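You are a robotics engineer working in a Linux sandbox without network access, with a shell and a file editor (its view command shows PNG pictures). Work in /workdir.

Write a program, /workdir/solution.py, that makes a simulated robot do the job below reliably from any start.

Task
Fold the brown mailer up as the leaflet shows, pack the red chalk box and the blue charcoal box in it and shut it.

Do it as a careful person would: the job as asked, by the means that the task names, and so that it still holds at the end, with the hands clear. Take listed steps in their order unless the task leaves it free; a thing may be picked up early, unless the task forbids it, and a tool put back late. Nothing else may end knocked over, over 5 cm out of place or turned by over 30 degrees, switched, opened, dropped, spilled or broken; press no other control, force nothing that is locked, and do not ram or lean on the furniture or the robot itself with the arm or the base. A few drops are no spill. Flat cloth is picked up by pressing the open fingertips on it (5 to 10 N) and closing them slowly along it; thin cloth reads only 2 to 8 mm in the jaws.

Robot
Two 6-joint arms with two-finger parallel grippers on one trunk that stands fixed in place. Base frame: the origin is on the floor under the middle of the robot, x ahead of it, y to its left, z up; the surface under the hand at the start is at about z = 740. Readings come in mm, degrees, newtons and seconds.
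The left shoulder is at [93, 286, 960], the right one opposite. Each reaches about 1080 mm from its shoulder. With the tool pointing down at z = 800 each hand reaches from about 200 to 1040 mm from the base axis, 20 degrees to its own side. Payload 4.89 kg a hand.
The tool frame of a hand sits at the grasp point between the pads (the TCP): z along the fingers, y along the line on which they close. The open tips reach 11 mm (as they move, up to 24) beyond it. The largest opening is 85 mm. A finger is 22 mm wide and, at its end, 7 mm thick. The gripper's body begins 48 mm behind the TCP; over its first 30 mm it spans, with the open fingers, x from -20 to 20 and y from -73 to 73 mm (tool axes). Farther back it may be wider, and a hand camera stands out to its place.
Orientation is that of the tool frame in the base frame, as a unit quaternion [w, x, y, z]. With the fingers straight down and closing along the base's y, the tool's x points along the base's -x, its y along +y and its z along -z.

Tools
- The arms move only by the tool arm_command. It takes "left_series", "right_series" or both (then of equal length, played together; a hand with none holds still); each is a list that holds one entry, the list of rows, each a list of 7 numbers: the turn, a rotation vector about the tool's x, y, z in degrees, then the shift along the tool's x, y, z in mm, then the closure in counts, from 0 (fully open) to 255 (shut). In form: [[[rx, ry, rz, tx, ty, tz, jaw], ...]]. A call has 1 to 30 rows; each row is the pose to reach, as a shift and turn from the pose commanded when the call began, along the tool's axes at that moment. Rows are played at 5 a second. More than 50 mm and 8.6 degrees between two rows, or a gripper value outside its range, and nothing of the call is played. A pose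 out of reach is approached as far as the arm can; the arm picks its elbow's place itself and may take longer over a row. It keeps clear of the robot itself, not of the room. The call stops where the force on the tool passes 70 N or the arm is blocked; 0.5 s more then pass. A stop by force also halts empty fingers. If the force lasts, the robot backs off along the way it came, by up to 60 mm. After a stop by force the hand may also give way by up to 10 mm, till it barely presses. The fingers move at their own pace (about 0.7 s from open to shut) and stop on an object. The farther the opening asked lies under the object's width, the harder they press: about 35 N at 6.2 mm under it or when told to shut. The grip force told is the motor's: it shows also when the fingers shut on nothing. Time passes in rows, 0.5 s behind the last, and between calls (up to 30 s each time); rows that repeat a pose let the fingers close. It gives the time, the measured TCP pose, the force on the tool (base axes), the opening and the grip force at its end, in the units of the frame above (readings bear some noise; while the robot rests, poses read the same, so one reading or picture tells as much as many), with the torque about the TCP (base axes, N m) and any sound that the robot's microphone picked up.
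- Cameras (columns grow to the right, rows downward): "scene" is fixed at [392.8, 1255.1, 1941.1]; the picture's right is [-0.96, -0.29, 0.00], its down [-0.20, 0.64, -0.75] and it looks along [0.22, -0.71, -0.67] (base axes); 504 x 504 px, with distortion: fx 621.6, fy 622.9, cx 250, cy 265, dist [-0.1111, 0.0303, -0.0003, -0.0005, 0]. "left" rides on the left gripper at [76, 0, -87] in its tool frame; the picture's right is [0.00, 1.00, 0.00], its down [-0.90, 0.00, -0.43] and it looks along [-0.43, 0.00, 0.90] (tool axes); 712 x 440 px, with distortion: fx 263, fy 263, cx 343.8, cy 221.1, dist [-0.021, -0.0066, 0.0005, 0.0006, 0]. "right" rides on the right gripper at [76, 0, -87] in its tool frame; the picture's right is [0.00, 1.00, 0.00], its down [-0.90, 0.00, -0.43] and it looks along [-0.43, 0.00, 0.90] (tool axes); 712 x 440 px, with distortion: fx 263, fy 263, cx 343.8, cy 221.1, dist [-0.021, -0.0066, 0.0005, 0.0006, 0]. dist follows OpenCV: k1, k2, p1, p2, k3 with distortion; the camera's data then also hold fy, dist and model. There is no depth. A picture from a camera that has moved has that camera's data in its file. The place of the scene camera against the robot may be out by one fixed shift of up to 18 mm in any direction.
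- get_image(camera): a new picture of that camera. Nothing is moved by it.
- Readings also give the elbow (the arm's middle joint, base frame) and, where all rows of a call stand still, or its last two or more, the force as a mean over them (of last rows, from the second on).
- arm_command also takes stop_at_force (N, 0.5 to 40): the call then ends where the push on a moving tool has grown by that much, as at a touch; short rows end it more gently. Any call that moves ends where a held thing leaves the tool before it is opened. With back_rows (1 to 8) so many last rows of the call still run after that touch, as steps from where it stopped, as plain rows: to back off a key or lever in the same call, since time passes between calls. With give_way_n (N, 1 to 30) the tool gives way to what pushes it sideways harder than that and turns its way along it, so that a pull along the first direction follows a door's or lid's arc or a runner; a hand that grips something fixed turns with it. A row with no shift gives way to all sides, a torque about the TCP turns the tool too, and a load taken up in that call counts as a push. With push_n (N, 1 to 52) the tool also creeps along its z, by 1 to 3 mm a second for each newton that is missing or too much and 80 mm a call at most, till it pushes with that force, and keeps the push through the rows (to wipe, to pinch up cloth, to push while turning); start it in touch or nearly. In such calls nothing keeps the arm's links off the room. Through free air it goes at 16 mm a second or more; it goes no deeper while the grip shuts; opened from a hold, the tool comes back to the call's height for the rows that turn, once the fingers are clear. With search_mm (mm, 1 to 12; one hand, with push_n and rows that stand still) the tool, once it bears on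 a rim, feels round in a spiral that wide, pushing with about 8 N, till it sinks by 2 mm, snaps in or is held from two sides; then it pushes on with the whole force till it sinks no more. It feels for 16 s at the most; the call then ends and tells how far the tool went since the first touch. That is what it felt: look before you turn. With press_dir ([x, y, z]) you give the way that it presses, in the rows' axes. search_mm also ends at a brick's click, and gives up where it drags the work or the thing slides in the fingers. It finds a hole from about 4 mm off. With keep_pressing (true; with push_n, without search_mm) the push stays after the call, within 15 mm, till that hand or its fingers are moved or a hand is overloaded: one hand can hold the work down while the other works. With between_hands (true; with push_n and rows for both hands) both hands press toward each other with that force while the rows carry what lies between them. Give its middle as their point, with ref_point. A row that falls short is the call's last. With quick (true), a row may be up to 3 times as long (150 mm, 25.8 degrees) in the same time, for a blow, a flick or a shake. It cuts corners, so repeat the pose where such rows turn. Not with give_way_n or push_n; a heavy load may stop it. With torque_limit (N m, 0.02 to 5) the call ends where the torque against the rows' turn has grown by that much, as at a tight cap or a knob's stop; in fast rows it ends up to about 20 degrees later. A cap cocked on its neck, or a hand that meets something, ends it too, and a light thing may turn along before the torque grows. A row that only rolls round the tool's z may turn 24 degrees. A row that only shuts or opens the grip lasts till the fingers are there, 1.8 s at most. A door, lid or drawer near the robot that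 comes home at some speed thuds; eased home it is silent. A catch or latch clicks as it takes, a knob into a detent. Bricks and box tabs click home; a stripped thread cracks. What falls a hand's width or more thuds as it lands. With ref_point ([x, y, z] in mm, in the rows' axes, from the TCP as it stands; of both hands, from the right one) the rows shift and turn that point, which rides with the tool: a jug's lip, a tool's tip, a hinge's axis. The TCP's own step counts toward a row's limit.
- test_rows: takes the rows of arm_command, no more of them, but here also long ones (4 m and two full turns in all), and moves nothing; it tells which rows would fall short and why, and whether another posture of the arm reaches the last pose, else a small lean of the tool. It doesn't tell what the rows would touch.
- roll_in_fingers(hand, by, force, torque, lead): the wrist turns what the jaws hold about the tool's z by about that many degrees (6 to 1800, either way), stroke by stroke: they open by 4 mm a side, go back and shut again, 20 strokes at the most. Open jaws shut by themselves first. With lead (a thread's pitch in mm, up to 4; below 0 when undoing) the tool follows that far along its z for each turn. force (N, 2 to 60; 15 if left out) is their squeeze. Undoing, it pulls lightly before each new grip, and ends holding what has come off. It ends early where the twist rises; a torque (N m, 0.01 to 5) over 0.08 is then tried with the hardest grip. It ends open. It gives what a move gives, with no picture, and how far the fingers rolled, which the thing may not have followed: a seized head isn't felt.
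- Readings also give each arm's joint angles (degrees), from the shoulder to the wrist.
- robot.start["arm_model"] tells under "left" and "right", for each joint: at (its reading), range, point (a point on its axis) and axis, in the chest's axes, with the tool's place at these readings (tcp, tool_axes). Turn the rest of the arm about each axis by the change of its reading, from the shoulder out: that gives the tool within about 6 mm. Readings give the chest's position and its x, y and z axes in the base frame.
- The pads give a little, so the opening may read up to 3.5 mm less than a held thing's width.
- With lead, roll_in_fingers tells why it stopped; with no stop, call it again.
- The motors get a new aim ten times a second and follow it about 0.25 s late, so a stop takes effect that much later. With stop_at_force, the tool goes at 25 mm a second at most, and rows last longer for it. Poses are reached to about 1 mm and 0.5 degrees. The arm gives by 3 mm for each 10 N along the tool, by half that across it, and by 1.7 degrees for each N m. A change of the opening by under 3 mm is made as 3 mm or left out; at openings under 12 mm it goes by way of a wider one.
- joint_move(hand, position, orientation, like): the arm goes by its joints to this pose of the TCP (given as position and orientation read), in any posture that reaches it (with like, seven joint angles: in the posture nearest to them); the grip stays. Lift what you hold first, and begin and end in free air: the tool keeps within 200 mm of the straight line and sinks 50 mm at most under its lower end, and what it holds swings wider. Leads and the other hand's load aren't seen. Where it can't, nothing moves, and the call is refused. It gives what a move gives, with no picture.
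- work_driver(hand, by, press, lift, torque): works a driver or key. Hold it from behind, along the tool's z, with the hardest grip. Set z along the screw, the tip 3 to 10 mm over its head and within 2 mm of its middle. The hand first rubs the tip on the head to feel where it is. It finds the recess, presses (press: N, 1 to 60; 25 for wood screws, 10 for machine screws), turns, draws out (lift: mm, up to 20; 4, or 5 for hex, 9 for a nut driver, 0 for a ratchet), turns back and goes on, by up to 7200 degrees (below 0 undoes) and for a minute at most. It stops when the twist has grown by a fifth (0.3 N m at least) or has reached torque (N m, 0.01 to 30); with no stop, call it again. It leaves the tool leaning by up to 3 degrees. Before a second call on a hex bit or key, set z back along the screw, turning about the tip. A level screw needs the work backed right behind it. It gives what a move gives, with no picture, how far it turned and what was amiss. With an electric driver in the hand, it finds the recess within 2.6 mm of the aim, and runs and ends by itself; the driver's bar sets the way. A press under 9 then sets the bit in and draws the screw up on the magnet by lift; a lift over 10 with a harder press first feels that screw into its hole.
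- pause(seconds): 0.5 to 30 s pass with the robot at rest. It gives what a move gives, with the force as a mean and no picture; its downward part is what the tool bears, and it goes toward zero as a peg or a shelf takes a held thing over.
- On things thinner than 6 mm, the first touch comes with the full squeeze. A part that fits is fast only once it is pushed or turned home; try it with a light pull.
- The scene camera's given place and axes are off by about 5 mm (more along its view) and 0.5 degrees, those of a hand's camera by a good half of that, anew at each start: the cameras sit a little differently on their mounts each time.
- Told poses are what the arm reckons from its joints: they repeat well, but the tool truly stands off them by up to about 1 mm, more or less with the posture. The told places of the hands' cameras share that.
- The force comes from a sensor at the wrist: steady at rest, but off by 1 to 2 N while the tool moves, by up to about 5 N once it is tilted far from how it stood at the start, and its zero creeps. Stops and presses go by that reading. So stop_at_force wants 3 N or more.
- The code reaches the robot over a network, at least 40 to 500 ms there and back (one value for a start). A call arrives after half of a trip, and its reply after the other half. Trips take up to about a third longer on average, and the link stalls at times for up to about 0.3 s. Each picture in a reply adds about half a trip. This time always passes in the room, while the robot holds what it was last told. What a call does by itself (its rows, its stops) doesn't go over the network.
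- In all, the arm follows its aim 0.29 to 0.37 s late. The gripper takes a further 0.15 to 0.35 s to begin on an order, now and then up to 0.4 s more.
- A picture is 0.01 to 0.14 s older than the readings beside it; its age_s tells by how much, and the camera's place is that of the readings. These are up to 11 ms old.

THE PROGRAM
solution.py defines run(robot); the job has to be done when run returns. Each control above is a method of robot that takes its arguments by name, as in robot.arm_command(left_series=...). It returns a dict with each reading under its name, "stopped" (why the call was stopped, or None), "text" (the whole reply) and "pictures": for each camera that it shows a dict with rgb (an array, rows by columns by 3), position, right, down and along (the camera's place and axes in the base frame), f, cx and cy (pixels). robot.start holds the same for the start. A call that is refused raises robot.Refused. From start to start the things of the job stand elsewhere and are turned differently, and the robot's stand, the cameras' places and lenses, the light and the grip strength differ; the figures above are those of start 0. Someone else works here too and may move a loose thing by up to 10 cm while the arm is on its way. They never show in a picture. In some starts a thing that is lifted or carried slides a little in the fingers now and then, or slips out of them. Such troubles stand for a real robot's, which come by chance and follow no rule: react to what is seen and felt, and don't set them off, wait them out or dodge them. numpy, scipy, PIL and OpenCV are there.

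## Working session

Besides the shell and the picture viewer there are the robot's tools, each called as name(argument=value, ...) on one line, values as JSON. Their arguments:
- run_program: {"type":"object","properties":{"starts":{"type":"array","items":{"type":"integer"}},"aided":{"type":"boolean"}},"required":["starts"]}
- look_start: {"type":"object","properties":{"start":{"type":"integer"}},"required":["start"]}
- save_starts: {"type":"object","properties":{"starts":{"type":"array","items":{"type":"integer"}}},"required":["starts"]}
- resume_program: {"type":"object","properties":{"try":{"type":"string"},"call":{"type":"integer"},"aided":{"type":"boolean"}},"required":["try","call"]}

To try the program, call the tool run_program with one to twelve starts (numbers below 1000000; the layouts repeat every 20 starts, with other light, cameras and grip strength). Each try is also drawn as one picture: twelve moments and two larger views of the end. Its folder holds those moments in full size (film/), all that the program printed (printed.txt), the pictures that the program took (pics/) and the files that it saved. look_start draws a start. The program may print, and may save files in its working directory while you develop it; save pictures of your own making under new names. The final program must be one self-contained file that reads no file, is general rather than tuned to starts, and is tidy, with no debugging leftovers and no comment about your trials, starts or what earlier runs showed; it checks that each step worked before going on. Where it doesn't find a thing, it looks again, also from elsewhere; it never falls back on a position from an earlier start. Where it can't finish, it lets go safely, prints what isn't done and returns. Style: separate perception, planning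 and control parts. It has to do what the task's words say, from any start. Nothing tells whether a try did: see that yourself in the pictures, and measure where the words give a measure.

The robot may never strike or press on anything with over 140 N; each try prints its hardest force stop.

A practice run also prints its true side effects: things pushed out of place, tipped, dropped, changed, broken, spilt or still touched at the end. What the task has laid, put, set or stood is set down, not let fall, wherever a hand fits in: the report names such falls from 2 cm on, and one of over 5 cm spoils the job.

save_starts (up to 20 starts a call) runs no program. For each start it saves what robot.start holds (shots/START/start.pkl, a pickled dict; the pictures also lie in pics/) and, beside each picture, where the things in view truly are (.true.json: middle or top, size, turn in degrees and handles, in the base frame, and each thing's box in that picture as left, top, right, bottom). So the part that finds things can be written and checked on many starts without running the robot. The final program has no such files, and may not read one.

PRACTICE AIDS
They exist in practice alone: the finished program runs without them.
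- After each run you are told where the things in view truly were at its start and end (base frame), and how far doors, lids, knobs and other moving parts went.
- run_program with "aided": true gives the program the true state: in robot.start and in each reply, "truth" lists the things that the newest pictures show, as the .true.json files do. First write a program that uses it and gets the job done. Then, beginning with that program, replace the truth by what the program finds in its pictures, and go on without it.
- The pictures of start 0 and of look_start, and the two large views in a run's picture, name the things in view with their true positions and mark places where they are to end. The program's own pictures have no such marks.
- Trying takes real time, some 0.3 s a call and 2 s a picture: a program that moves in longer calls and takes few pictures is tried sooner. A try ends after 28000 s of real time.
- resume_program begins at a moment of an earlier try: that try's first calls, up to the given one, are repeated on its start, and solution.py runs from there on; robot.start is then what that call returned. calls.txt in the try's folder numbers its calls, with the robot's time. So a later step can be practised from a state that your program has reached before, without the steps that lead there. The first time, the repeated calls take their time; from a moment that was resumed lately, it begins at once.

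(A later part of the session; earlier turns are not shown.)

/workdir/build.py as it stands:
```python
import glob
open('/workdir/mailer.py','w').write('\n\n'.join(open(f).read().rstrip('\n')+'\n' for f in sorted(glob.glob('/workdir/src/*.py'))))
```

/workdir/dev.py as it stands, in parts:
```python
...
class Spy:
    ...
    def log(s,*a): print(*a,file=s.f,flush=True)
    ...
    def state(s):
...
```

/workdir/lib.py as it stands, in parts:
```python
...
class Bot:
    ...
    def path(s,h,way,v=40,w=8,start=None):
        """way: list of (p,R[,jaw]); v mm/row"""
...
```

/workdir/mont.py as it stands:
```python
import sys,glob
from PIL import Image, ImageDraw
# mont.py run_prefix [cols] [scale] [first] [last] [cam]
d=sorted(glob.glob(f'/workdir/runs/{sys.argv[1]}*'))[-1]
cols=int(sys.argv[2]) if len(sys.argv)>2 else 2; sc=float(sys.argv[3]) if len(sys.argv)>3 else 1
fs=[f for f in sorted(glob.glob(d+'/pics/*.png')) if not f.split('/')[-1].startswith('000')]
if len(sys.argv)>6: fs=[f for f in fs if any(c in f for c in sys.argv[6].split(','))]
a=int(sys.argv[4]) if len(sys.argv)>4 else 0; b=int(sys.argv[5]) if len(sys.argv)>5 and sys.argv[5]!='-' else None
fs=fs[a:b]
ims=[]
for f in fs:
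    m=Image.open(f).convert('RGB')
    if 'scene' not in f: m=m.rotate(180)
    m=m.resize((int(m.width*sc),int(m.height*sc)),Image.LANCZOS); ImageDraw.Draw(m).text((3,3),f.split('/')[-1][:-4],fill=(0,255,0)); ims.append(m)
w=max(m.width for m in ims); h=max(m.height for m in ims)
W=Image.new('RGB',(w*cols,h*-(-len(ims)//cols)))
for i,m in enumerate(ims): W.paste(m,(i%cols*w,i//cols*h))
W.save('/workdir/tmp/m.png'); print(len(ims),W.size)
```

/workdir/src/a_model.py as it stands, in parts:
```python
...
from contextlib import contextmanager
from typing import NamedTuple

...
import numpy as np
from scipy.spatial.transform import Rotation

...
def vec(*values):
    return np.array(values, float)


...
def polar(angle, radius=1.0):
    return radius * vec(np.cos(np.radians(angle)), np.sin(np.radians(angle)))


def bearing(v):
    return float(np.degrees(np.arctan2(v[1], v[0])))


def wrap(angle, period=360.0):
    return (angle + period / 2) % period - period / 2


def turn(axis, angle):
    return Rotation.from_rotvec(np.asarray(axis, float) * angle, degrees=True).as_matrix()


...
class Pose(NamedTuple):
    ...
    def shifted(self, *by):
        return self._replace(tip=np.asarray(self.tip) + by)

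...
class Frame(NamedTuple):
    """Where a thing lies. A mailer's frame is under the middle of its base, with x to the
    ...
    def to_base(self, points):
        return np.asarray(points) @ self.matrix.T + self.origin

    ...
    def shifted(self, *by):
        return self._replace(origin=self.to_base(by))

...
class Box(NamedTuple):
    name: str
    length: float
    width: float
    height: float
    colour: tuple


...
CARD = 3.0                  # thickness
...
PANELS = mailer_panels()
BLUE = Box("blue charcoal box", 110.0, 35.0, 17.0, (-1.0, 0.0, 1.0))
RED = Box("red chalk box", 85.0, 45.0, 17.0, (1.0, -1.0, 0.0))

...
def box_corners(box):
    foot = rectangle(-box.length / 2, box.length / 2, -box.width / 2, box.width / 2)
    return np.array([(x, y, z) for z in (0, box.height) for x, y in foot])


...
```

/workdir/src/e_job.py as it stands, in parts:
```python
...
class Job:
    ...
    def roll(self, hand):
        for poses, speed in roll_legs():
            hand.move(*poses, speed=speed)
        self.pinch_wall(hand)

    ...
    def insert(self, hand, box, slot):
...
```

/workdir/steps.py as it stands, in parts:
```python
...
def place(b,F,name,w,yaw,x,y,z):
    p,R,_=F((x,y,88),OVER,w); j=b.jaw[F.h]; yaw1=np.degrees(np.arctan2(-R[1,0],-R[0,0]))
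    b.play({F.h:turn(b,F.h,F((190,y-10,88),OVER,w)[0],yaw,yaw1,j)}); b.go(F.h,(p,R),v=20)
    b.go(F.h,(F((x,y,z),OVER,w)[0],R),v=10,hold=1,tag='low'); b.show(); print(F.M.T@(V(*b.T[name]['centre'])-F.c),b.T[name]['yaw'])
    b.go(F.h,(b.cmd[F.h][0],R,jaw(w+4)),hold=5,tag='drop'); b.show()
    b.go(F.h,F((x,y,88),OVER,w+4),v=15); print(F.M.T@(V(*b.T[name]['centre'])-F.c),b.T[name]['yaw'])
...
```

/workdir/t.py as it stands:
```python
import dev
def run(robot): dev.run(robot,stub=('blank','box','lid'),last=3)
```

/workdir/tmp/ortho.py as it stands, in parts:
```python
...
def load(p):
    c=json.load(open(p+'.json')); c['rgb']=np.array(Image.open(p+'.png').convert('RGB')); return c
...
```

```bash
cd /workdir
cut -c1-190 runs/030_start4/log.txt; sed -n 1,45p runs/030_start0/log.txt | cut -c1-170
```

```text
== 0 find the things (after call 0)
#1 t3.7 survey.move_both l:F[ 0.3 -1.1 -0.6] w85.2 g0.0 r:F[-0.5 -0.5 -0.2] w85.2 g0.1 | M=(742,54,741,-103,0) blue=(825,327,748,-97,0) red=(777,-254,748,103,0) 
#2 tNone survey  |  {'camera': 'right'}
#3 tNone survey  |  {'camera': 'left'}
== 1 find the table's edge (after call 3)
#4 t6.3 feel_table.feel_edge r:F[-0.5 -0.3  0.1] w0.0 g17.9 |  
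#5 t8.0 feel_table.feel_edge r:F[-0.2  0.2  0.6] w0.0 g17.8 |  
#6 t10.1 feel_edge.feel r:F[-0.4 -0.4  0.1] w0.0 g18.1 |  
#7 t15.1 feel_edge.feel r:F[-1.3  0.  -0.1] w0.0 g18.1 |  stopped in row 22 (right hand): the force on the tool changed by as much as was asked; the commanded pose now 
#8 t16.8 feel_table.feel_edge r:F[-0.1 -0.3 -0.4] w0.0 g18.0 |  
#9 t19.8 feel_edge.feel r:F[-0.5  0.2  0.9] w0.0 g17.7 |  stopped in row 12 (right hand): the force on the tool changed by as much as was asked; the commanded pose now 
#10 t21.2 feel_table.feel_edge r:F[-0.5  0.1 -0.1] w0.0 g18.0 |  
#11 t23.5 feel_table.feel_edge l:F[ 0.  -0.4 -0.4] w0.0 g16.1 |  
#12 t25.2 feel_table.feel_edge l:F[ 0.3  0.  -0.1] w0.0 g15.8 |  
#13 t27.3 feel_edge.feel l:F[ 0.  -0.3  0.6] w0.0 g16.1 |  
#14 t32.4 feel_edge.feel l:F[-0.5 -0.5 -0.9] w0.0 g16.2 |  stopped in row 22 (left hand): the force on the tool changed by as much as was asked; the commanded pose now l
#15 t34.1 feel_table.feel_edge l:F[-0.1 -0.3 -0.5] w0.0 g15.5 |  
#16 t36.9 feel_edge.feel l:F[ 0.  -0.4  0.7] w0.0 g16.0 |  stopped in row 11 (left hand): the force on the tool changed by as much as was asked; the commanded pose now l
#17 t38.4 feel_table.feel_edge l:F[-0.1 -0.4 -0.4] w0.0 g15.2 |  
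== 2 bring the blank to the edge (after call 17)
#18 t42.5 clear_room.pick r:F[ 0.2 -0.2  0. ] w72.8 g0.0 | M=(-54,80,1,-13,0) blue=(-327,163,8,-7,0) red=(254,115,8,-167,0) 
#19 tNone clear_room.pick  |  {'camera': 'right'}
#20 t44.4 clear_room.pick r:F[-0.2 -0.5 -0.3] w72.5 g0.1 |  
#21 t46.5 pick.feel r:F[ 0.1 -1.1  0.4] w72.5 g0.1 |  
#22 t48.8 clear_room.pick r:F[-0.4 -0.4  0. ] w45.1 g21.0 | red=(254,115,9,-167,0) 
#23 t53.1 place_blank.clear_room r:F[ 0.1  0.1 -0.1] w45.1 g21.7 | red=(369,84,26,91,1) 
#24 t55.0 set_down.feel r:F[ 0.3 -0.3  0.2] w45.1 g21.1 | red=(369,84,9,90,1) 
#25 t57.1 set_down.grip r:F[ 0.   0.1 -0.1] w61.2 g0.0 | red=(369,84,8,90,0) 
#26 t58.4 clear_room.set_down r:F[-0.6 -0.2  0. ] w61.2 g0.0 |  
#27 t61.2 survey.move_both l:F[ 0.1 -0.5 -0.5] w85.2 g0.2 r:F[-0.3 -0.4 -0.2] w85.2 g0.0 |  
#28 tNone clear_room.survey  |  {'camera': 'right'}
#29 tNone clear_room.survey  |  {'camera': 'left'}
#30 t64.7 slide_blank.move_both l:F[ 0.2 -0.6  0. ] w0.0 g16.0 r:F[-0.1 -0.4  0.3] w0.0 g17.6 |  
#31 tNone place_blank.slide_blank  |  {'camera': 'right'}
#32 tNone place_blank.slide_blank  |  {'camera': 'left'}
#33 t66.5 slide_blank.move_both l:F[0.5 0.1 0.5] w0.0 g16.3 r:F[-0.8 -0.5  0.5] w0.0 g17.9 |  
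#34 t68.4 place_blank.slide_blank l:F[ 0.2 -0.4  0. ] w0.0 g15.6 r:F[-0.3 -0.8  0.3] w0.0 g18.1 |  
#35 t70.3 slide_blank.move_both l:F[-0.6  0.   0.5] w0.0 g15.9 r:F[ 0.  -0.7  0.1] w0.0 g18.1 | M=(-55,80,2,-14,0) 
#36 t74.8 slide_blank.move_both l:F[-0.2 -0.6 -0.3] w0.0 g16.1 r:F[ 1.2 -0.9  2.6] w0.0 g12.3 | M=(-1,35,2,0,0) 
#37 t76.1 slide_blank.move_both l:F[0.  0.3 0.1] w0.0 g16.4 r:F[-1.7  0.7  4.2] w0.0 g12.2 | M=(3,37,2,0,0) 
#38 t77.6 slide_blank.move_both l:F[ 0.2 -0.4  0.2] w0.0 g15.7 r:F[-0.6 -0.6 -0.2] w0.0 g17.2 |  
#39 t81.1 survey.move_both l:F[ 0.2 -0.6 -0.5] w84.8 g0.1 r:F[-0.3 -0.1 -0.6] w85.2 g0.1 |  
#40 tNone place_blank.survey  |  {'camera': 'right'}
#41 tNone place_blank.survey  |  {'camera': 'left'}
#42 t84.9 slide_blank.move_both l:F[ 0.2 -0.2  0.2] w0.0 g15.7 r:F[-0.4 -0.8  0. ] w0.0 g17.3 |  
#43 tNone place_blank.slide_blank  |  {'camera': 'right'}
#44 tNone place_blank.slide_blank  |  {'camera': 'left'}
#45 t86.8 slide_blank.move_both l:F[ 0.  -0.5  0.3] w0.0 g16.6 r:F[ 0.1 -0.4  0. ] w0.0 g18.3 |  
#46 t88.7 place_blank.slide_blank l:F[ 0.1 -0.1 -0.7] w0.0 g16.1 r:F[-0.3  0.   0.5] w0.0 g17.8 |  
#47 t90.5 slide_blank.move_both l:F[-0.1 -0.1 -0.1] w0.0 g15.8 r:F[-0.1 -0.8  0.8] w0.0 g18.1 | M=(2,37,2,0,0) 
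#48 t93.5 slide_blank.move_both l:F[-0.1 -0.1  0. ] w0.0 g16.4 r:F[ 1.5 -1.1  2.9] w0.0 g17.7 | M=(2,11,2,-2,0) 
#49 t94.7 slide_blank.move_both l:F[-0.3 -0.1  0.6] w0.0 g16.0 r:F[-1.6  0.7  3.3] w0.0 g17.7 | M=(6,14,2,-2,0) 
#50 t96.2 slide_blank.move_both l:F[ 0.2 -0.4 -0.3] w0.0 g15.9 r:F[-0.5 -0.8  0.2] w0.0 g17.7 |  
#51 t99.7 survey.move_both l:F[-0.5 -0.5 -0.4] w85.2 g0.1 r:F[-0.4 -0.3 -0.6] w84.8 g0.0 |  
#52 tNone place_blank.survey  |  {'camera': 'right'}
#53 tNone place_blank.survey  |  {'camera': 'left'}
#54 t103.6 slide_blank.move_both l:F[ 0.  -0.7 -0.3] w0.0 g18.3 r:F[-0.7 -0.4 -0.1] w0.0 g17.8 |  
#55 tNone place_blank.slide_blank  |  {'camera': 'right'}
#56 tNone place_blank.slide_blank  |  {'camera': 'left'}
#57 t105.4 slide_blank.move_both l:F[ 0.3 -0.1  0.3] w0.0 g18.0 r:F[-0.5 -0.4 -0.1] w0.0 g17.6 |  
#58 t107.3 place_blank.slide_blank l:F[0.  0.  0.1] w0.0 g17.3 r:F[-0.9 -0.8  0.4] w0.0 g17.9 |  
#59 t109.2 slide_blank.move_both l:F[-0.2  0.2  2. ] w0.0 g17.7 r:F[-0.3 -1.2  0.5] w0.0 g17.3 |  
#60 t111.5 slide_blank.move_both l:F[0.3 0.4 0.3] w0.0 g17.8 r:F[ 1.1 -2.1  2.7] w0.0 g16.9 | M=(0,7,2,-1,0) lfe=-1 
#61 t112.8 slide_blank.move_both l:F[ 0.3 -0.7  0. ] w0.0 g17.9 r:F[-1.8  0.7  3.3] w0.0 g17.7 | M=(4,9,2,0,0) 
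#62 t114.3 slide_blank.move_both l:F[ 0.1 -0.2 -0.1] w0.0 g17.8 r:F[ 0.1 -0.6  0.2] w0.0 g16.9 |  
#63 t117.8 survey.move_both l:F[-0.1 -0.9 -0.1] w85.2 g0.1 r:F[-0.6 -0.6 -0.1] w84.8 g0.1 |  
#64 tNone place_blank.survey  |  {'camera': 'right'}
#65 tNone place_blank.survey  |  {'camera': 'left'}
END M=(4,9,2,0,0) blue=(-327,163,8,-7,0) lfe=-1 red=(369,84,8,90,0)
== 0 find the things (after call 0)
#1 t2.3 survey.move_both l:F[0.4 0.5 0.3] w85.0 g0.0 r:F[-0.3 -0.6 -0.2] w85.0 g0.0 | M=(731,98,741,-54,0) blue=(741,369,748,-87,0) red=(733,-222,748,-27,0) 
#2 tNone survey  |  {'camera': 'right'}
#3 tNone survey  |  {'camera': 'left'}
== 1 find the table's edge (after call 3)
#4 t5.0 feel_table.feel_edge r:F[ 0.1  0.2 -0.1] w0.0 g26.6 |  
#5 t6.7 feel_table.feel_edge r:F[ 0.6 -0.2  0.3] w0.0 g26.8 |  
#6 t8.7 feel_edge.feel r:F[ 0.2 -0.1  0.2] w0.0 g27.0 |  
#7 t13.5 feel_edge.feel r:F[-0.7 -0.5 -0.3] w0.0 g26.8 |  stopped in row 21 (right hand): the force on the tool changed by as much as was asked; the commanded pose now 
#8 t15.2 feel_table.feel_edge r:F[-0.5 -0.2 -0.5] w0.0 g27.0 |  
#9 t18.0 feel_edge.feel r:F[ 0.4 -0.5  0.1] w0.0 g27.2 |  stopped in row 11 (right hand): the force on the tool changed by as much as was asked; the commanded pose now 
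#10 t19.5 feel_table.feel_edge r:F[ 0.  -0.5 -0.6] w0.0 g26.8 |  
#11 t22.0 feel_table.feel_edge l:F[ 0.1 -0.5  0.4] w0.0 g28.5 |  
#12 t23.6 feel_table.feel_edge l:F[-0.3  0.   0.3] w0.0 g28.4 |  
#13 t25.7 feel_edge.feel l:F[-0.3 -0.2  0.4] w0.0 g28.4 |  
#14 t30.5 feel_edge.feel l:F[-1.  -0.3  0. ] w0.0 g28.6 |  stopped in row 21 (left hand): the force on the tool changed by as much as was asked; the commanded pose now l
#15 t32.2 feel_table.feel_edge l:F[ 0.1 -0.4 -0.1] w0.0 g28.6 |  
#16 t35.1 feel_edge.feel l:F[ 0.3 -0.5  1. ] w0.0 g27.8 |  stopped in row 11 (left hand): the force on the tool changed by as much as was asked; the commanded pose now l
#17 t36.5 feel_table.feel_edge l:F[ 0.3 -0.2 -0.3] w0.0 g28.5 |  
== 2 bring the blank to the edge (after call 17)
#18 t40.3 clear_room.pick l:F[0.2 0.1 0. ] w63.3 g0.0 | M=(-98,119,1,36,0) blue=(-369,129,8,3,0) red=(222,121,8,63,0) 
#19 tNone clear_room.pick  |  {'camera': 'left'}
#20 t42.1 clear_room.pick l:F[0.2 0.  0. ] w63.3 g0.1 |  
#21 t44.2 pick.feel l:F[ 0.1 -0.2  0.3] w63.3 g0.1 |  
#22 t46.5 clear_room.pick l:F[-0.1  0.   0. ] w34.3 g12.7 | blue=(-369,128,9,3,0) 
#23 t50.0 place_blank.clear_room l:F[ 0.2 -0.2 -0.2] w34.3 g12.9 | blue=(-361,85,27,90,0) 
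#24 t51.9 set_down.feel l:F[-0.2 -0.2  1.2] w34.3 g12.6 | blue=(-361,85,9,90,0) 
#25 t54.1 set_down.grip l:F[-0.1 -0.5  0.3] w50.8 g0.0 | blue=(-361,85,8,90,0) 
#26 t55.5 clear_room.set_down l:F[ 0.2  0.  -0.2] w50.8 g0.0 |  
#27 t58.0 clear_room.pick r:F[ 0.2 -0.4  0. ] w72.8 g0.0 |  
#28 tNone clear_room.pick  |  {'camera': 'right'}
#29 t59.8 clear_room.pick r:F[ 0.3 -0.5  0.5] w72.8 g0.1 |  
#30 t61.9 pick.feel r:F[ 0.3 -0.4  0.2] w72.8 g0.1 |  
#31 t64.2 clear_room.pick r:F[-0.1 -0.1  0.2] w45.1 g20.0 | red=(222,121,9,63,0) 
#32 t66.9 place_blank.clear_room r:F[ 0.3  0.3 -1.2] w45.1 g19.5 | red=(370,86,27,90,0) 
#33 t68.8 set_down.feel r:F[ 0.7 -0.7 -0.4] w45.1 g19.8 | red=(370,86,9,90,0) 
#34 t70.8 set_down.grip r:F[ 0.  -0.5 -0.1] w61.2 g0.1 | red=(370,86,8,90,0) 
#35 t72.1 clear_room.set_down r:F[ 0.6 -0.6 -0.8] w61.2 g0.1 |  
#36 t74.8 survey.move_both l:F[0.3 0.3 0.6] w84.7 g0.0 r:F[-0.3 -0.4 -0.4] w85.0 g0.0 |  
#37 tNone clear_room.survey  |  {'camera': 'right'}
#38 tNone clear_room.survey  |  {'camera': 'left'}
#39 t77.8 slide_blank.move_both l:F[ 0.1 -0.3  0.1] w0.0 g24.8 r:F[ 0.3 -0.7 -0.2] w0.0 g28.2 |  
#40 tNone place_blank.slide_blank  |  {'camera': 'right'}
#41 tNone place_blank.slide_blank  |  {'camera': 'left'}
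#42 t79.6 slide_blank.move_both l:F[-0.3 -0.1  0.3] w0.0 g24.6 r:F[ 0.2 -0.3  0. ] w0.0 g27.9 |  
```

```bash
cd /workdir && python - <<'E'
import pickle,mailer
for s in (0,1,3,4,5,6):
    st=pickle.load(open(f'runs/030_start{s}/state.pkl','rb'))[2]; print(s,st['table'],st['work'])
E
grep -h "slide_blank.move_both" runs/030_start{0,1,3,5,6}/log.txt | cut -c1-150; python mont.py 030_start4 2 0.9 3 9
```

```text
0 740.2836461393783 Frame(origin=array([ 6.11874905e+02, -3.47431801e-03,  7.40289212e+02]), yaw=-90.01170963294811, side=1)
1 739.9334801247353 Frame(origin=array([ 6.11676425e+02, -3.82129240e-03,  7.39933480e+02]), yaw=-90.01287905463258, side=1)
3 740.2336224215067 Frame(origin=array([6.11873859e+02, 1.30706263e-03, 7.40233622e+02]), yaw=-89.99559475458464, side=1)
4 740.3333141111596 Frame(origin=array([ 6.62250047e+02, -4.86929673e-03,  7.40333314e+02]), yaw=-90.01641118561, side=1)
5 740.3336461392598 Frame(origin=array([ 6.11652651e+02, -1.97385367e-02,  7.40333646e+02]), yaw=-90.06652559423792, side=1)
6 740.0832429614577 Frame(origin=array([ 6.11568014e+02, -1.57727256e-02,  7.40062188e+02]), yaw=-90.05315945532072, side=1)
#39 t77.8 slide_blank.move_both l:F[ 0.1 -0.3  0.1] w0.0 g24.8 r:F[ 0.3 -0.7 -0.2] w0.0 g28.2 |  
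#42 t79.6 slide_blank.move_both l:F[-0.3 -0.1  0.3] w0.0 g24.6 r:F[ 0.2 -0.3  0. ] w0.0 g27.9 |  
#44 t83.5 slide_blank.move_both l:F[0.1 0.5 0.7] w0.0 g24.2 r:F[ 0.3 -0.4  0.1] w0.0 g28.3 | M=(-99,118,2,36,0) 
#45 t90.2 slide_blank.move_both l:F[0.4 0.3 0. ] w0.0 g24.6 r:F[ 0.5 -0.8 -0.4] w0.0 g28.3 | M=(0,2,2,1,0) rfe=-1 
#46 t91.4 slide_blank.move_both l:F[-0.6 -0.2  0.9] w0.0 g24.3 r:F[ 0.9 -0.4 -0.4] w0.0 g28.1 |  
#47 t92.9 slide_blank.move_both l:F[ 0.1 -0.2 -0.6] w0.0 g24.4 r:F[ 0.2 -0.4 -0.1] w0.0 g28.4 |  
#30 t75.3 slide_blank.move_both l:F[0.1 0.  0.5] w0.0 g18.3 r:F[0.4 0.1 0. ] w0.0 g17.8 |  
#33 t78.4 slide_blank.move_both l:F[0.5 0.3 0.7] w0.0 g18.0 r:F[ 0.6  0.8 -0.5] w0.0 g17.9 |  
#35 t83.1 slide_blank.move_both l:F[-1.6  1.5  3.4] w0.0 g18.5 r:F[ 1.4 -0.3  1.2] w0.0 g18.0 | M=(29,152,2,92,0) 
#36 t90.2 slide_blank.move_both l:F[-0.6  0.3  1.5] w0.0 g18.3 r:F[ 1.3 -0.6  0.8] w0.0 g18.2 | M=(6,53,2,31,0) 
#37 t95.5 slide_blank.move_both l:F[1.2 0.4 0.5] w0.0 g17.8 r:F[ 1.3 -0.3 -0.2] w0.0 g18.1 | M=(0,-1,2,1,0) 
#38 t97.2 slide_blank.move_both l:F[0.1 0.  0.1] w0.0 g18.3 r:F[ 0.   0.5 -0.2] w0.0 g18.0 |  
#39 t99.0 slide_blank.move_both l:F[0.2 0.  0. ] w0.0 g18.2 r:F[ 0.5  0.8 -0.5] w0.0 g17.0 |  
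#30 t55.2 slide_blank.move_both l:F[-0.1  0.3  0.2] w0.0 g15.7 r:F[-0.3 -0.7  0.9] w0.0 g17.8 |  
#33 t56.8 slide_blank.move_both l:F[ 0.1  0.2 -0.1] w0.0 g15.9 r:F[-0.4 -0.3  0.8] w0.0 g17.8 |  
#35 t60.5 slide_blank.move_both l:F[0.  1.6 1.8] w0.0 g15.4 r:F[-0.9 -0.3  0.3] w0.0 g17.4 | M=(71,130,2,-27,0) 
#36 t66.8 slide_blank.move_both l:F[ 0.4  0.7 -0.4] w0.0 g15.6 r:F[0.1 0.3 0.6] w0.0 g17.8 | M=(0,0,2,-1,0) 
#37 t68.1 slide_blank.move_both l:F[ 0.4 -0.1 -0.1] w0.0 g16.2 r:F[0.2 0.4 0.9] w0.0 g17.1 |  
#38 t69.5 slide_blank.move_both l:F[ 0.2  0.1 -0.4] w0.0 g16.8 r:F[-0.2 -0.9 -0.1] w0.0 g17.9 |  
#30 t62.9 slide_blank.move_both l:F[-0.2 -0.5  0.1] w0.0 g19.5 r:F[ 0.4  1.  -0.1] w0.0 g19.4 |  
#33 t64.9 slide_blank.move_both l:F[-0.3 -0.1  0.3] w0.0 g19.7 r:F[-0.1  0.9  0. ] w0.0 g19.6 |  
#35 t68.9 slide_blank.move_both l:F[ 0.  -0.2  0.5] w0.0 g19.8 r:F[ 0.3 -0.2 -0.2] w0.0 g19.4 | M=(-192,136,2,-36,0) 
#36 t75.7 slide_blank.move_both l:F[ 0.   1.6 -0.3] w0.0 g20.4 r:F[ 1.  -0.8  0.3] w0.0 g18.9 | M=(0,1,2,-1,0) 
#37 t77.1 slide_blank.move_both l:F[-0.2  1.7 -0.6] w0.0 g19.8 r:F[ 1.1 -1.2  0.1] w0.0 g19.1 |  
#38 t78.5 slide_blank.move_both l:F[ 0.4 -0.1 -0.3] w0.0 g19.7 r:F[-0.1  1.2 -0.3] w0.0 g19.7 | M=(-1,1,2,-1,0) 
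#39 t80.1 slide_blank.move_both l:F[-0.1  0.  -0.4] w0.0 g19.7 r:F[-0.4  1.1 -0.3] w0.0 g19.5 |  
#30 t61.7 slide_blank.move_both l:F[ 0.  -0.1 -0.1] w0.0 g16.3 r:F[ 0.1 -0.1  0.4] w0.0 g16.1 |  
#33 t63.9 slide_blank.move_both l:F[-0.6  0.4 -0.1] w0.0 g17.4 r:F[ 0.2 -0.3  0.9] w0.0 g16.0 |  
#35 t67.9 slide_blank.move_both l:F[-0.5 -0.1  0.1] w0.0 g17.1 r:F[-0.2 -0.5  0.3] w0.0 g10.7 | M=(-221,132,2,23,0) 
#36 t74.7 slide_blank.move_both l:F[1.1 1.5 0.4] w0.0 g17.3 r:F[ 0.1 -2.2  0.3] w0.0 g16.3 | M=(0,34,2,1,0) 
#37 t76.9 slide_blank.move_both l:F[0.4 0.4 0.1] w0.0 g17.1 r:F[ 0.  -0.4  0.2] w0.0 g16.8 | M=(0,3,2,1,0) 
#38 t78.3 slide_blank.move_both l:F[ 0.  -0.2  0.4] w0.0 g16.9 r:F[0.5 0.3 0.2] w0.0 g16.3 |  
#39 t79.9 slide_blank.move_both l:F[ 0.2 -1.   0.3] w0.0 g16.8 r:F[-0.1 -0.2 -0.2] w0.0 g16.4 |  
6 (1280, 1188)
```

View /workdir/tmp/m.png

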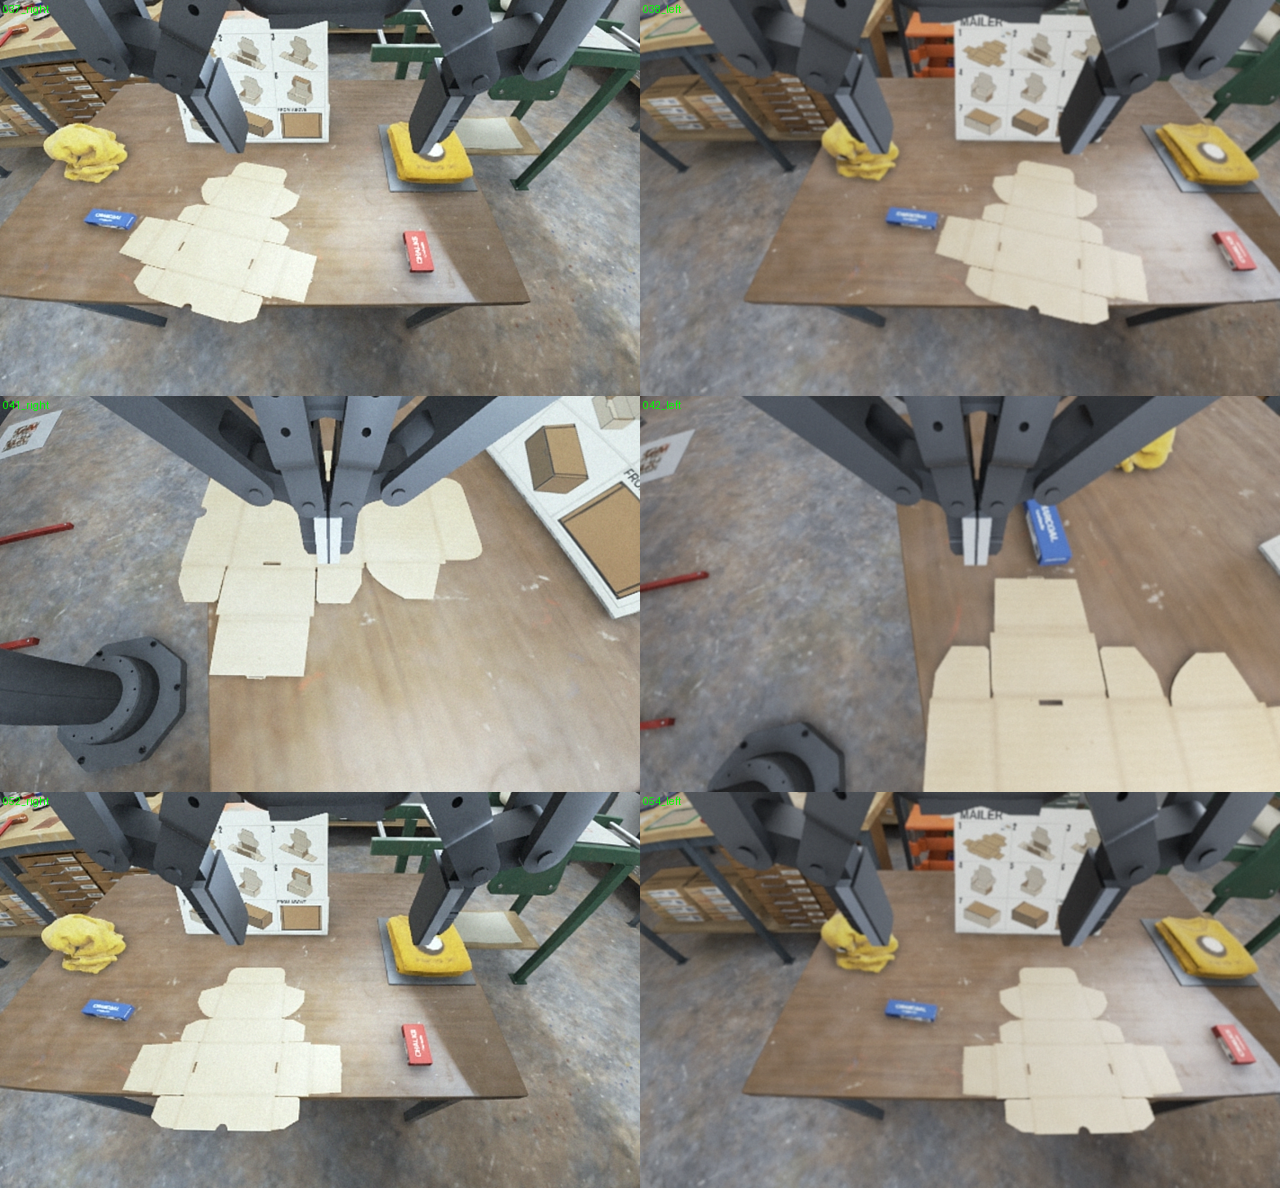

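```bash
cd /workdir && head -24 runs/030_start4/calls.txt | cut -c1-150; ls runs/030_start4/pics | grep png | tr '\n' ' '; cat runs/030_start4/pics/037_right.json
cat > data.py <<'E'
"""dev: pictures with truth"""
import glob,pickle,numpy as np,json,os
from PIL import Image
def pics(pattern):
    for d in sorted(glob.glob(f'/workdir/runs/{pattern}')):
        if not os.path.exists(d+'/pics.pkl'): continue
        L=pickle.load(open(d+'/pics.pkl','rb')); fs=[f for f in sorted(glob.glob(d+'/pics/*.png'),key=lambda f:int(f.split('/')[-1].split('_')[0])) if not f.split('/')[-1].startswith('000')]
        fs=fs[len(fs)-len(L):]
        for p,f in zip(L,fs):
            assert p['cam'] in f.split('/')[-1],(p['cam'],f)
            p['data']['rgb']=np.array(Image.open(f).convert('RGB')); p['file']=f[len('/workdir/runs/'):]; p['run']=d.split('/')[-1]; yield p
E
```

```text
1 3.7 s arm_command
2 3.8 s get_image
3 4.0 s get_image
4 6.3 s arm_command
5 8.0 s arm_command
6 10.1 s arm_command
7 15.1 s arm_command
8 16.8 s arm_command
9 19.8 s arm_command
10 21.2 s arm_command
11 23.5 s arm_command
12 25.2 s arm_command
13 27.3 s arm_command
14 32.4 s arm_command
15 34.1 s arm_command
16 36.9 s arm_command
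17 38.4 s arm_command
18 42.5 s arm_command
19 42.7 s get_image
20 44.4 s arm_command
21 46.5 s arm_command
22 48.8 s arm_command
23 53.1 s arm_command
24 55.0 s arm_command
000_left.png 000_right.png 000_scene.png 002_right.png 003_left.png 025_right.png 037_right.png 038_left.png 041_right.png 042_left.png 052_right.png 054_left.png 056_right.png 057_left.png 068_right.png 069_left.png 071_right.png 072_left.png 083_right.png 084_left.png {"position": [556.7, -193.8, 1213.7], "right": [-0.0016, 0.9999, 0.0122], "down": [0.8132, -0.0058, 0.5819], "along": [0.5819, 0.0109, -0.8132], "f": 263.0, "cx": 343.8, "cy": 221.1, "fy": 263.0, "dist": [-0.021, -0.0066, 0.0005, 0.0006, 0], "model": "radial", "age_s": 0.014}
```

```bash
cd /workdir && cat > src/b_see.py <<'E'
# =============================================================================
# Perception: finding the blank and the boxes in the pictures of the hands' cameras
# =============================================================================

class Picture:
    """A hand camera's picture, in which points of the room can be looked up."""
    FINGERS_FROM = 0.13     # lower in the picture (as a slope) the fingers hide the view

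    def __init__(self, data):
        self.rgb = np.float32(data["rgb"])
        self.position = np.array(data["position"])
        self.axes = np.array([data["right"], data["down"], data["along"]])
        self.focal = vec(data["f"], data.get("fy", data["f"]))
        self.centre = vec(data["cx"], data["cy"])
        self.distortion = vec(*data.get("dist", (0, 0, 0, 0, 0)))
        self.lightness = cv2.GaussianBlur(np.log(self.rgb[..., :2].mean(-1) + 10), (0, 0), 0.8)

    def project(self, points):
        """The pixels of these points, and which of them are in free view."""
        local = (points - self.position) @ self.axes.T
        x, y = np.moveaxis(local[..., :2] / np.maximum(local[..., 2:], 1), -1, 0).clip(-1.7, 1.7)
        k1, k2, p1, p2, k3 = self.distortion
        r = x * x + y * y
        gain = 1 + k1 * r + k2 * r ** 2 + k3 * r ** 3
        pixels = np.stack([x * gain + 2 * p1 * x * y + p2 * (r + 2 * x * x),
                           y * gain + 2 * p2 * x * y + p1 * (r + 2 * y * y)], -1)
        pixels = pixels * self.focal + self.centre
        inside = ((pixels > 2) & (pixels < vec(*self.rgb.shape[1::-1]) - 3)).all(-1)
        return pixels, inside & (y < self.FINGERS_FROM)

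    def on_plane(self, pixels, height):
        """The points at this height that are seen at these pixels."""
        slopes = cv2.undistortPoints((pixels - self.centre)[:, None] / self.focal, np.eye(3),
                                     self.distortion)[:, 0]
        rays = np.column_stack([slopes, np.ones(len(slopes))]) @ self.axes
        return self.position + rays * (height - self.position[2]) / rays[:, 2:].clip(None, -1e-3)

    def lightness_at(self, points):
        pixels, seen = self.project(points)
        return map_coordinates(self.lightness, np.moveaxis(pixels, -1, 0)[::-1], order=1,
                               mode="nearest"), seen


# --- The blank is lighter than the table and the floor, so it is found by its outline ---

def blank_outline():
    """Points along the outline of the flat blank, and the outward direction at each."""
    shapes = [np.float32(panel.outline) for panel in PANELS.values()]
    samples = []
    for shape in shapes:
        for start, end in zip(shape, np.roll(shape, 1, axis=0)):
            along = end - start
            count = max(1, round(np.linalg.norm(along) / 6))
            for share, sign in product((np.arange(count) + 0.5) / count, (1, -1)):
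                point, outward = start + along * share, polar(bearing(along) + 90, sign)
                if all(cv2.pointPolygonTest(other, tuple(point + 7 * outward), False) < 0
                       for other in shapes):
                    samples.append((*point, CARD / 2, *outward, 0))
    return np.hsplit(np.array(samples), 2)


OUTLINE, OUTWARD = blank_outline()
CELL = 4.0                  # of the view from above in which the blank is sought
TABLE_CORNER, TABLE_CELLS = vec(380, -700), (200, 350)


def outline_match(pictures, blank, span=3.0):
    """How much of the outline in view shows a step from light to dark, from -1 to 1."""
    points = blank.to_base(np.stack([OUTLINE - span * OUTWARD, OUTLINE + span * OUTWARD]))
    steps = []
    for picture in pictures:
        (inner, outer), seen = picture.lightness_at(points)
        steps.append(np.tanh((inner - outer) / 0.15)[seen.all(0)])
    steps = np.concatenate(steps)
    return steps.sum() / max(len(steps), len(OUTLINE) / 3)


def relief(image):
    return cv2.GaussianBlur(image, (0, 0), 0.8) - cv2.GaussianBlur(image, (0, 0), 3)


def rough_blank(pictures, table):
    """The best place and turn for the blank's shape in a view of the table from above."""
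    cells = np.moveaxis(np.indices(TABLE_CELLS), 0, -1) * CELL + TABLE_CORNER
    plane = np.dstack([cells, np.full(TABLE_CELLS, table + CARD / 2)])
    view = np.zeros(TABLE_CELLS, np.float32)
    for picture in pictures:
        lightness, seen = picture.lightness_at(plane)
        view += np.tanh(relief(lightness) / 0.05) * cv2.erode(np.uint8(seen), np.ones((5, 5)))
    half, found = 76, []
    for yaw in range(-180, 180, 3):
        shape = np.zeros((2 * half + 1, 2 * half + 1), np.float32)
        for panel in PANELS.values():
            corners = np.array(panel.outline) @ turn(Z, yaw)[:2, :2].T / CELL + half
            cv2.fillPoly(shape, [np.int32(corners[:, ::-1] * 16)], 1.0, shift=4)
        fit = cv2.filter2D(view, -1, relief(shape), borderType=cv2.BORDER_CONSTANT)
        found.append((fit.max(), yaw, np.unravel_index(fit.argmax(), fit.shape)))
    _, yaw, cell = max(found)
    return Frame(vec(*cells[cell], table), yaw)


def refined_blank(pictures, blank):
    """The best fit near a given place; None if the blank isn't there."""
    def moved(by):
        return Frame(blank.to_base((*by[:2], 0)), blank.yaw + by[2] / 3)

    by = np.zeros(3)
    for span in (7.0, 3.0):
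        by = minimize(lambda by: -outline_match(pictures, moved(by), span), by,
                      method="Nelder-Mead",
                      options={"initial_simplex": by + span * np.vstack([np.eye(3), -np.ones(3)]),
                               "xatol": 0.05}).x
    return moved(by) if outline_match(pictures, moved(by)) > 0.45 else None


def locate_blank(pictures, table):
    return refined_blank(pictures, rough_blank(pictures, table))


# --- The boxes are found by their colour and placed by their silhouette ---

DIRECTIONS = np.array([polar(angle) for angle in range(0, 360, 10)])


def colour_strength(picture, box):
    rgb = cv2.GaussianBlur(picture.rgb, (0, 0), 0.8)
    return (rgb @ np.float32(box.colour).T).min(-1) / (rgb.sum(-1) + 40)


def colour_patches(picture, box):
    """The pixels of each patch that has the box's colour."""
    strength = colour_strength(picture, box)
    near = cv2.dilate(strength, np.ones((9, 9)))
    mask = np.uint8((near > 0.13) & (strength > np.maximum(near * 0.45, 0.07)))
    count, labels = cv2.connectedComponents(cv2.dilate(mask, np.ones((5, 5))))
    patches = (np.argwhere((labels == label) & (mask > 0))[:, ::-1] for label in range(1, count))
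    return [np.float64(patch) for patch in patches if len(patch) > 120]


def fit_box(picture, box, patch, floor):
    """The place at which the box would have this patch as its silhouette, and the misfit in mm."""
    hull = cv2.convexHull(np.float32(patch))[:, 0].astype(float)
    top = picture.on_plane(hull, floor + box.height)
    (x, y), (one, other), angle = cv2.minAreaRect(np.float32(top[:, :2]))
    reach = (hull @ DIRECTIONS.T).max(0)
    scale = np.linalg.norm(top.mean(0) - picture.position) / picture.focal[0]

    def misfit(values):
        corners = Frame(vec(*values[:2], floor), values[2]).to_base(box_corners(box))
        return ((picture.project(corners)[0] @ DIRECTIONS.T).max(0) - reach - values[3]) * scale

    fit = least_squares(misfit, (x, y, angle + 90 * (one < other), 0), loss="soft_l1",
                        bounds=((-np.inf,) * 3 + (-1.5,), (np.inf,) * 3 + (2.5,)))
    return np.abs(fit.fun).mean() + scale / 2, Frame(vec(*fit.x[:2], floor), wrap(fit.x[2], 180))


def locate_box(pictures, box, floor):
    fits = [fit_box(picture, box, patch, floor)
            for picture in pictures for patch in colour_patches(picture, box)]
    far_corner = TABLE_CORNER + CELL * vec(*TABLE_CELLS)
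    fits = [(misfit, place) for misfit, place in fits if misfit < 5
            and (TABLE_CORNER < place.origin[:2]).all() and (place.origin[:2] < far_corner).all()]
    return min(fits, key=lambda fit: fit[0])[1] if fits else None
E
python - <<'E'
p='/workdir/src/a_model.py'; s=open(p).read()
s=s.replace("from typing import NamedTuple","from itertools import product\nfrom typing import NamedTuple")
s=s.replace("from scipy.spatial","from scipy.ndimage import map_coordinates\nfrom scipy.optimize import least_squares, minimize\nfrom scipy.spatial")
s=s.replace("17.0, (-1.0, 0.0, 1.0))","17.0, ((-1, 0, 1), (0, -1.5, 1.5)))").replace("17.0, (1.0, -1.0, 0.0))","17.0, ((1, -2, 1), (1, 0, -1)))")
s=s.replace("    colour: tuple\n","    colour: tuple           # mixes of red, green and blue that are all high on it\n")
open(p,'w').write(s)
E
cat > evalsee.py <<'E'
import sys,time,numpy as np,mailer as M,data
np.set_printoptions(precision=1,suppress=True)
L=list(data.pics(sys.argv[1])); i=0
def err(f,x,per=360): return None if f is None else np.r_[f.origin[:2]-x['centre'][:2],M.wrap(f.yaw-x['yaw'],per)]
while i<len(L):
    p=L[i]; T=p['truth']; tag=p['tag'].split('.')[-1]
    if tag in('survey','slide_blank'):
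        P=[M.Picture(q['data']) for q in L[i:i+2]]; i+=2; m=T['brown mailer']; t=time.time()
        if tag=='survey':
            f=M.locate_blank(P,p['table']); print(p['file'],'blank',err(f,m),f and round(M.outline_match(P,f),2),*[f"{b.name[:4]} {err(M.locate_box(P,b,p['table']),T[b.name],180)}" for b in(M.BLUE,M.RED)],round(time.time()-t,1))
        else:
            f0=M.Frame(M.vec(*m['centre'][:2],p['table'])+(5,-4,0),m['yaw']+1); f=M.refined_blank(P,f0); g=M.refined_blank(P,f0.shifted(40,30,0))
            print(p['file'],'  hover',err(f,m),f and round(M.outline_match(P,f),2),'moved:',err(g,m))
    else:
        i+=1; P=M.Picture(p['data'])
        if 'shut' in p['step']: continue
        for b in(M.BLUE,M.RED):
            z=p['table']+(3 if T[b.name]['centre'][2]>750 else 0)
            fits=sorted([M.fit_box(P,b,q,z) for q in M.colour_patches(P,b)],key=lambda f:f[0])
            if fits and np.linalg.norm(np.array(T[b.name]['centre'][:2])-P.position[:2])<230: print(p['file'],'   ',tag,b.name[:4],[(round(a,1),err(f,T[b.name],180)) for a,f in fits[:2]])
E
python build.py && python evalsee.py '030*'
```

```text
030_start0/pics/002_right.png blank [ 1.9  2.5 -0. ] 0.62 blue [ 0.5 -1.2  0.4] red  None 1.1
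030_start0/pics/025_left.png     pick blue [(np.float64(1.0), array([-1.2,  0.5,  0.2]))]
030_start0/pics/037_right.png     pick red  [(np.float64(9.2), array([-3.8,  2.2, -0. ]))]
030_start0/pics/048_right.png blank [ 1.6  2.5 -0. ] 0.62 blue [ 1.2 -1.2 -0.2] red  [-0.8  1.   0.5] 1.1
030_start0/pics/052_right.png   hover [2.2 0.2 0.6] 0.81 moved: None
030_start0/pics/064_right.png blank [0.9 3.3 0.1] 0.74 blue [ 1.4 -1.4  0.2] red  [-1.   0.8 -0.6] 1.1
030_start1/pics/002_right.png blank [-1.4  2.  -0.3] 0.75 blue [-0.9  1.5 -1.3] red  [-1.2  1.3  0.2] 1.0
030_start1/pics/026_right.png     pick red  [(np.float64(0.6), array([-2.1,  1.4, -0.2]))]
030_start1/pics/038_right.png blank [-1.1  2.  -0.3] 0.76 blue [-0.5  1.5 -1.3] red  [-1.7  0.5  0.2] 1.0
030_start1/pics/042_right.png   hover [1.1 1.8 0.7] 0.88 moved: None
030_start1/pics/056_right.png blank [-1.   3.1 -0.5] 0.77 blue [-0.6  2.  -0.9] red  [-1.5  0.4 -0.1] 1.0
030_start3/pics/002_right.png blank [-2.9 -1.8  0.2] 0.72 blue [-4.6 -3.   0.8] red  None 1.2
030_start3/pics/025_right.png     pick red  [(np.float64(15.0), array([-19.4, -10.6, -86.1])), (np.float64(25.3), array([82.1, 13.8,  3.2]))]
030_start3/pics/036_right.png blank [-2.7 -1.1  0.2] 0.71 blue [-4.4 -2.6 -0.2] red  [-3.6  4.1  1.8] 1.1
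030_start3/pics/040_right.png   hover [ 1.7 -2.3 -0.5] 0.91 moved: None
030_start3/pics/052_right.png blank [-2.9 -2.1  0.3] 0.73 blue [-4.5 -2.6 -0. ] red  None 1.2
030_start4/pics/002_right.png blank [ 3.1 -0.2 -0.5] 0.72 blue [ 4.1 -2.8 -0.3] red  None 1.0
030_start4/pics/025_right.png     pick red  [(np.float64(8.5), array([-0.4, -0.9,  0.3])), (np.float64(18.8), array([ -1.7,  56.5, -86.5]))]
030_start4/pics/037_right.png blank [ 3.3 -0.7 -0.5] 0.75 blue [ 3.6 -3.   0.1] red  [3.3 0.2 0.3] 1.0
030_start4/pics/041_right.png   hover [ 3.3  1.6 -1.5] 0.89 moved: [ 3.3  1.6 -1.5]
030_start4/pics/052_right.png blank [ 2.7 -0.2  0.3] 0.76 blue [ 3.6 -2.8  0. ] red  [3.2 0.3 0.8] 1.1
030_start4/pics/056_right.png   hover [ 2.8  2.3 -0.7] 0.91 moved: None
030_start4/pics/068_right.png blank [ 2.6 -0.5  0.2] 0.76 blue [ 3.6 -2.8  0.1] red  [ 3.3 -0.   1.2] 1.1
030_start4/pics/071_right.png   hover [ 2.6  2.8 -0.9] 0.9 moved: None
030_start4/pics/083_right.png blank [ 3.2 -0.6 -0.3] 0.77 blue [ 3.9 -3.1 -0.1] red  [2.7 0.4 0.4] 1.1
030_start5/pics/002_right.png blank [-0.  -1.8  0.2] 0.85 blue [ 1.4  0.5 -0.7] red  [-2.8 -3.9  0.5] 1.0
030_start5/pics/025_right.png     pick red  [(np.float64(0.7), array([ 1.4, -2.6, -0.4]))]
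030_start5/pics/037_right.png blank [-0.1 -2.1  0.2] 0.87 blue [ 1.5  0.4 -0.5] red  [-1.5 -3.5  0.5] 1.1
030_start5/pics/040_right.png   hover [ 1.7 -1.4  0.5] 0.98 moved: None
030_start5/pics/053_right.png blank [-0.8 -2.4 -0.5] 0.86 blue [ 1.2  1.1 -0.7] red  [-1.4 -3.7 -0. ] 1.1
030_start6/pics/002_right.png blank [-4.8 -0.8  0.4] 0.58 blue None red  None 1.1
030_start6/pics/025_right.png     pick red  [(np.float64(3.4), array([-6.6, -1.2,  0.1]))]
030_start6/pics/037_right.png blank [-5.1 -1.   0.4] 0.61 blue [-8.6 -4.8  5.5] red  [-6.5 -0.8 -0.9] 1.0
030_start6/pics/040_right.png   hover [-1.9  0.8 -0.1] 0.9 moved: None
030_start6/pics/053_right.png blank [-3.9 -1.4  0.2] 0.7 blue [-8.  -3.7  6.7] red  [-6.5 -0.2  0.4] 1.0
```

```bash
cd /workdir && cat > tmp/masks.py <<'E'
import sys; sys.path.insert(0,'/workdir')
import numpy as np,mailer as M,data,cv2
from PIL import Image
want=sys.argv[2:]; out=[]
for p in data.pics(sys.argv[1]):
    for w in want:
        a,b,c=w.split(':')
        if p['run'].endswith('start'+a) and '/'+b in p['file']:
            box=M.RED if c=='r' else M.BLUE; P=M.Picture(p['data']); uv=P.project(np.array(p['truth'][box.name]['centre']))[0].astype(int)
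            s=M.colour_strength(P,box); m=np.zeros(s.shape+(3,),np.uint8)
            for k,q in enumerate(M.colour_patches(P,box)): q=q.astype(int); m[q[:,1],q[:,0]]=[(255,255,255),(0,255,0),(255,0,255),(0,255,255)][k%4]
            sv=cv2.applyColorMap(np.uint8(np.clip(s*255/.4,0,255)),cv2.COLORMAP_TURBO)[...,::-1]
            r=int(np.clip(24000/np.linalg.norm(P.position-p['truth'][box.name]['centre']),40,140))
            out.append(np.vstack([cv2.resize(cv2.getRectSubPix(np.ascontiguousarray(x),(2*r,2*r),tuple(map(float,uv))),(260,260),interpolation=cv2.INTER_NEAREST) for x in(p['data']['rgb'],sv,m)]))
Image.fromarray(np.hstack(out)).save('/workdir/tmp/m.png')
E
python tmp/masks.py '030*' 0:002:r 0:037:r 3:025:r 4:025:r 6:025:r 6:003:b 6:002:r
```

```text
(no output)
```

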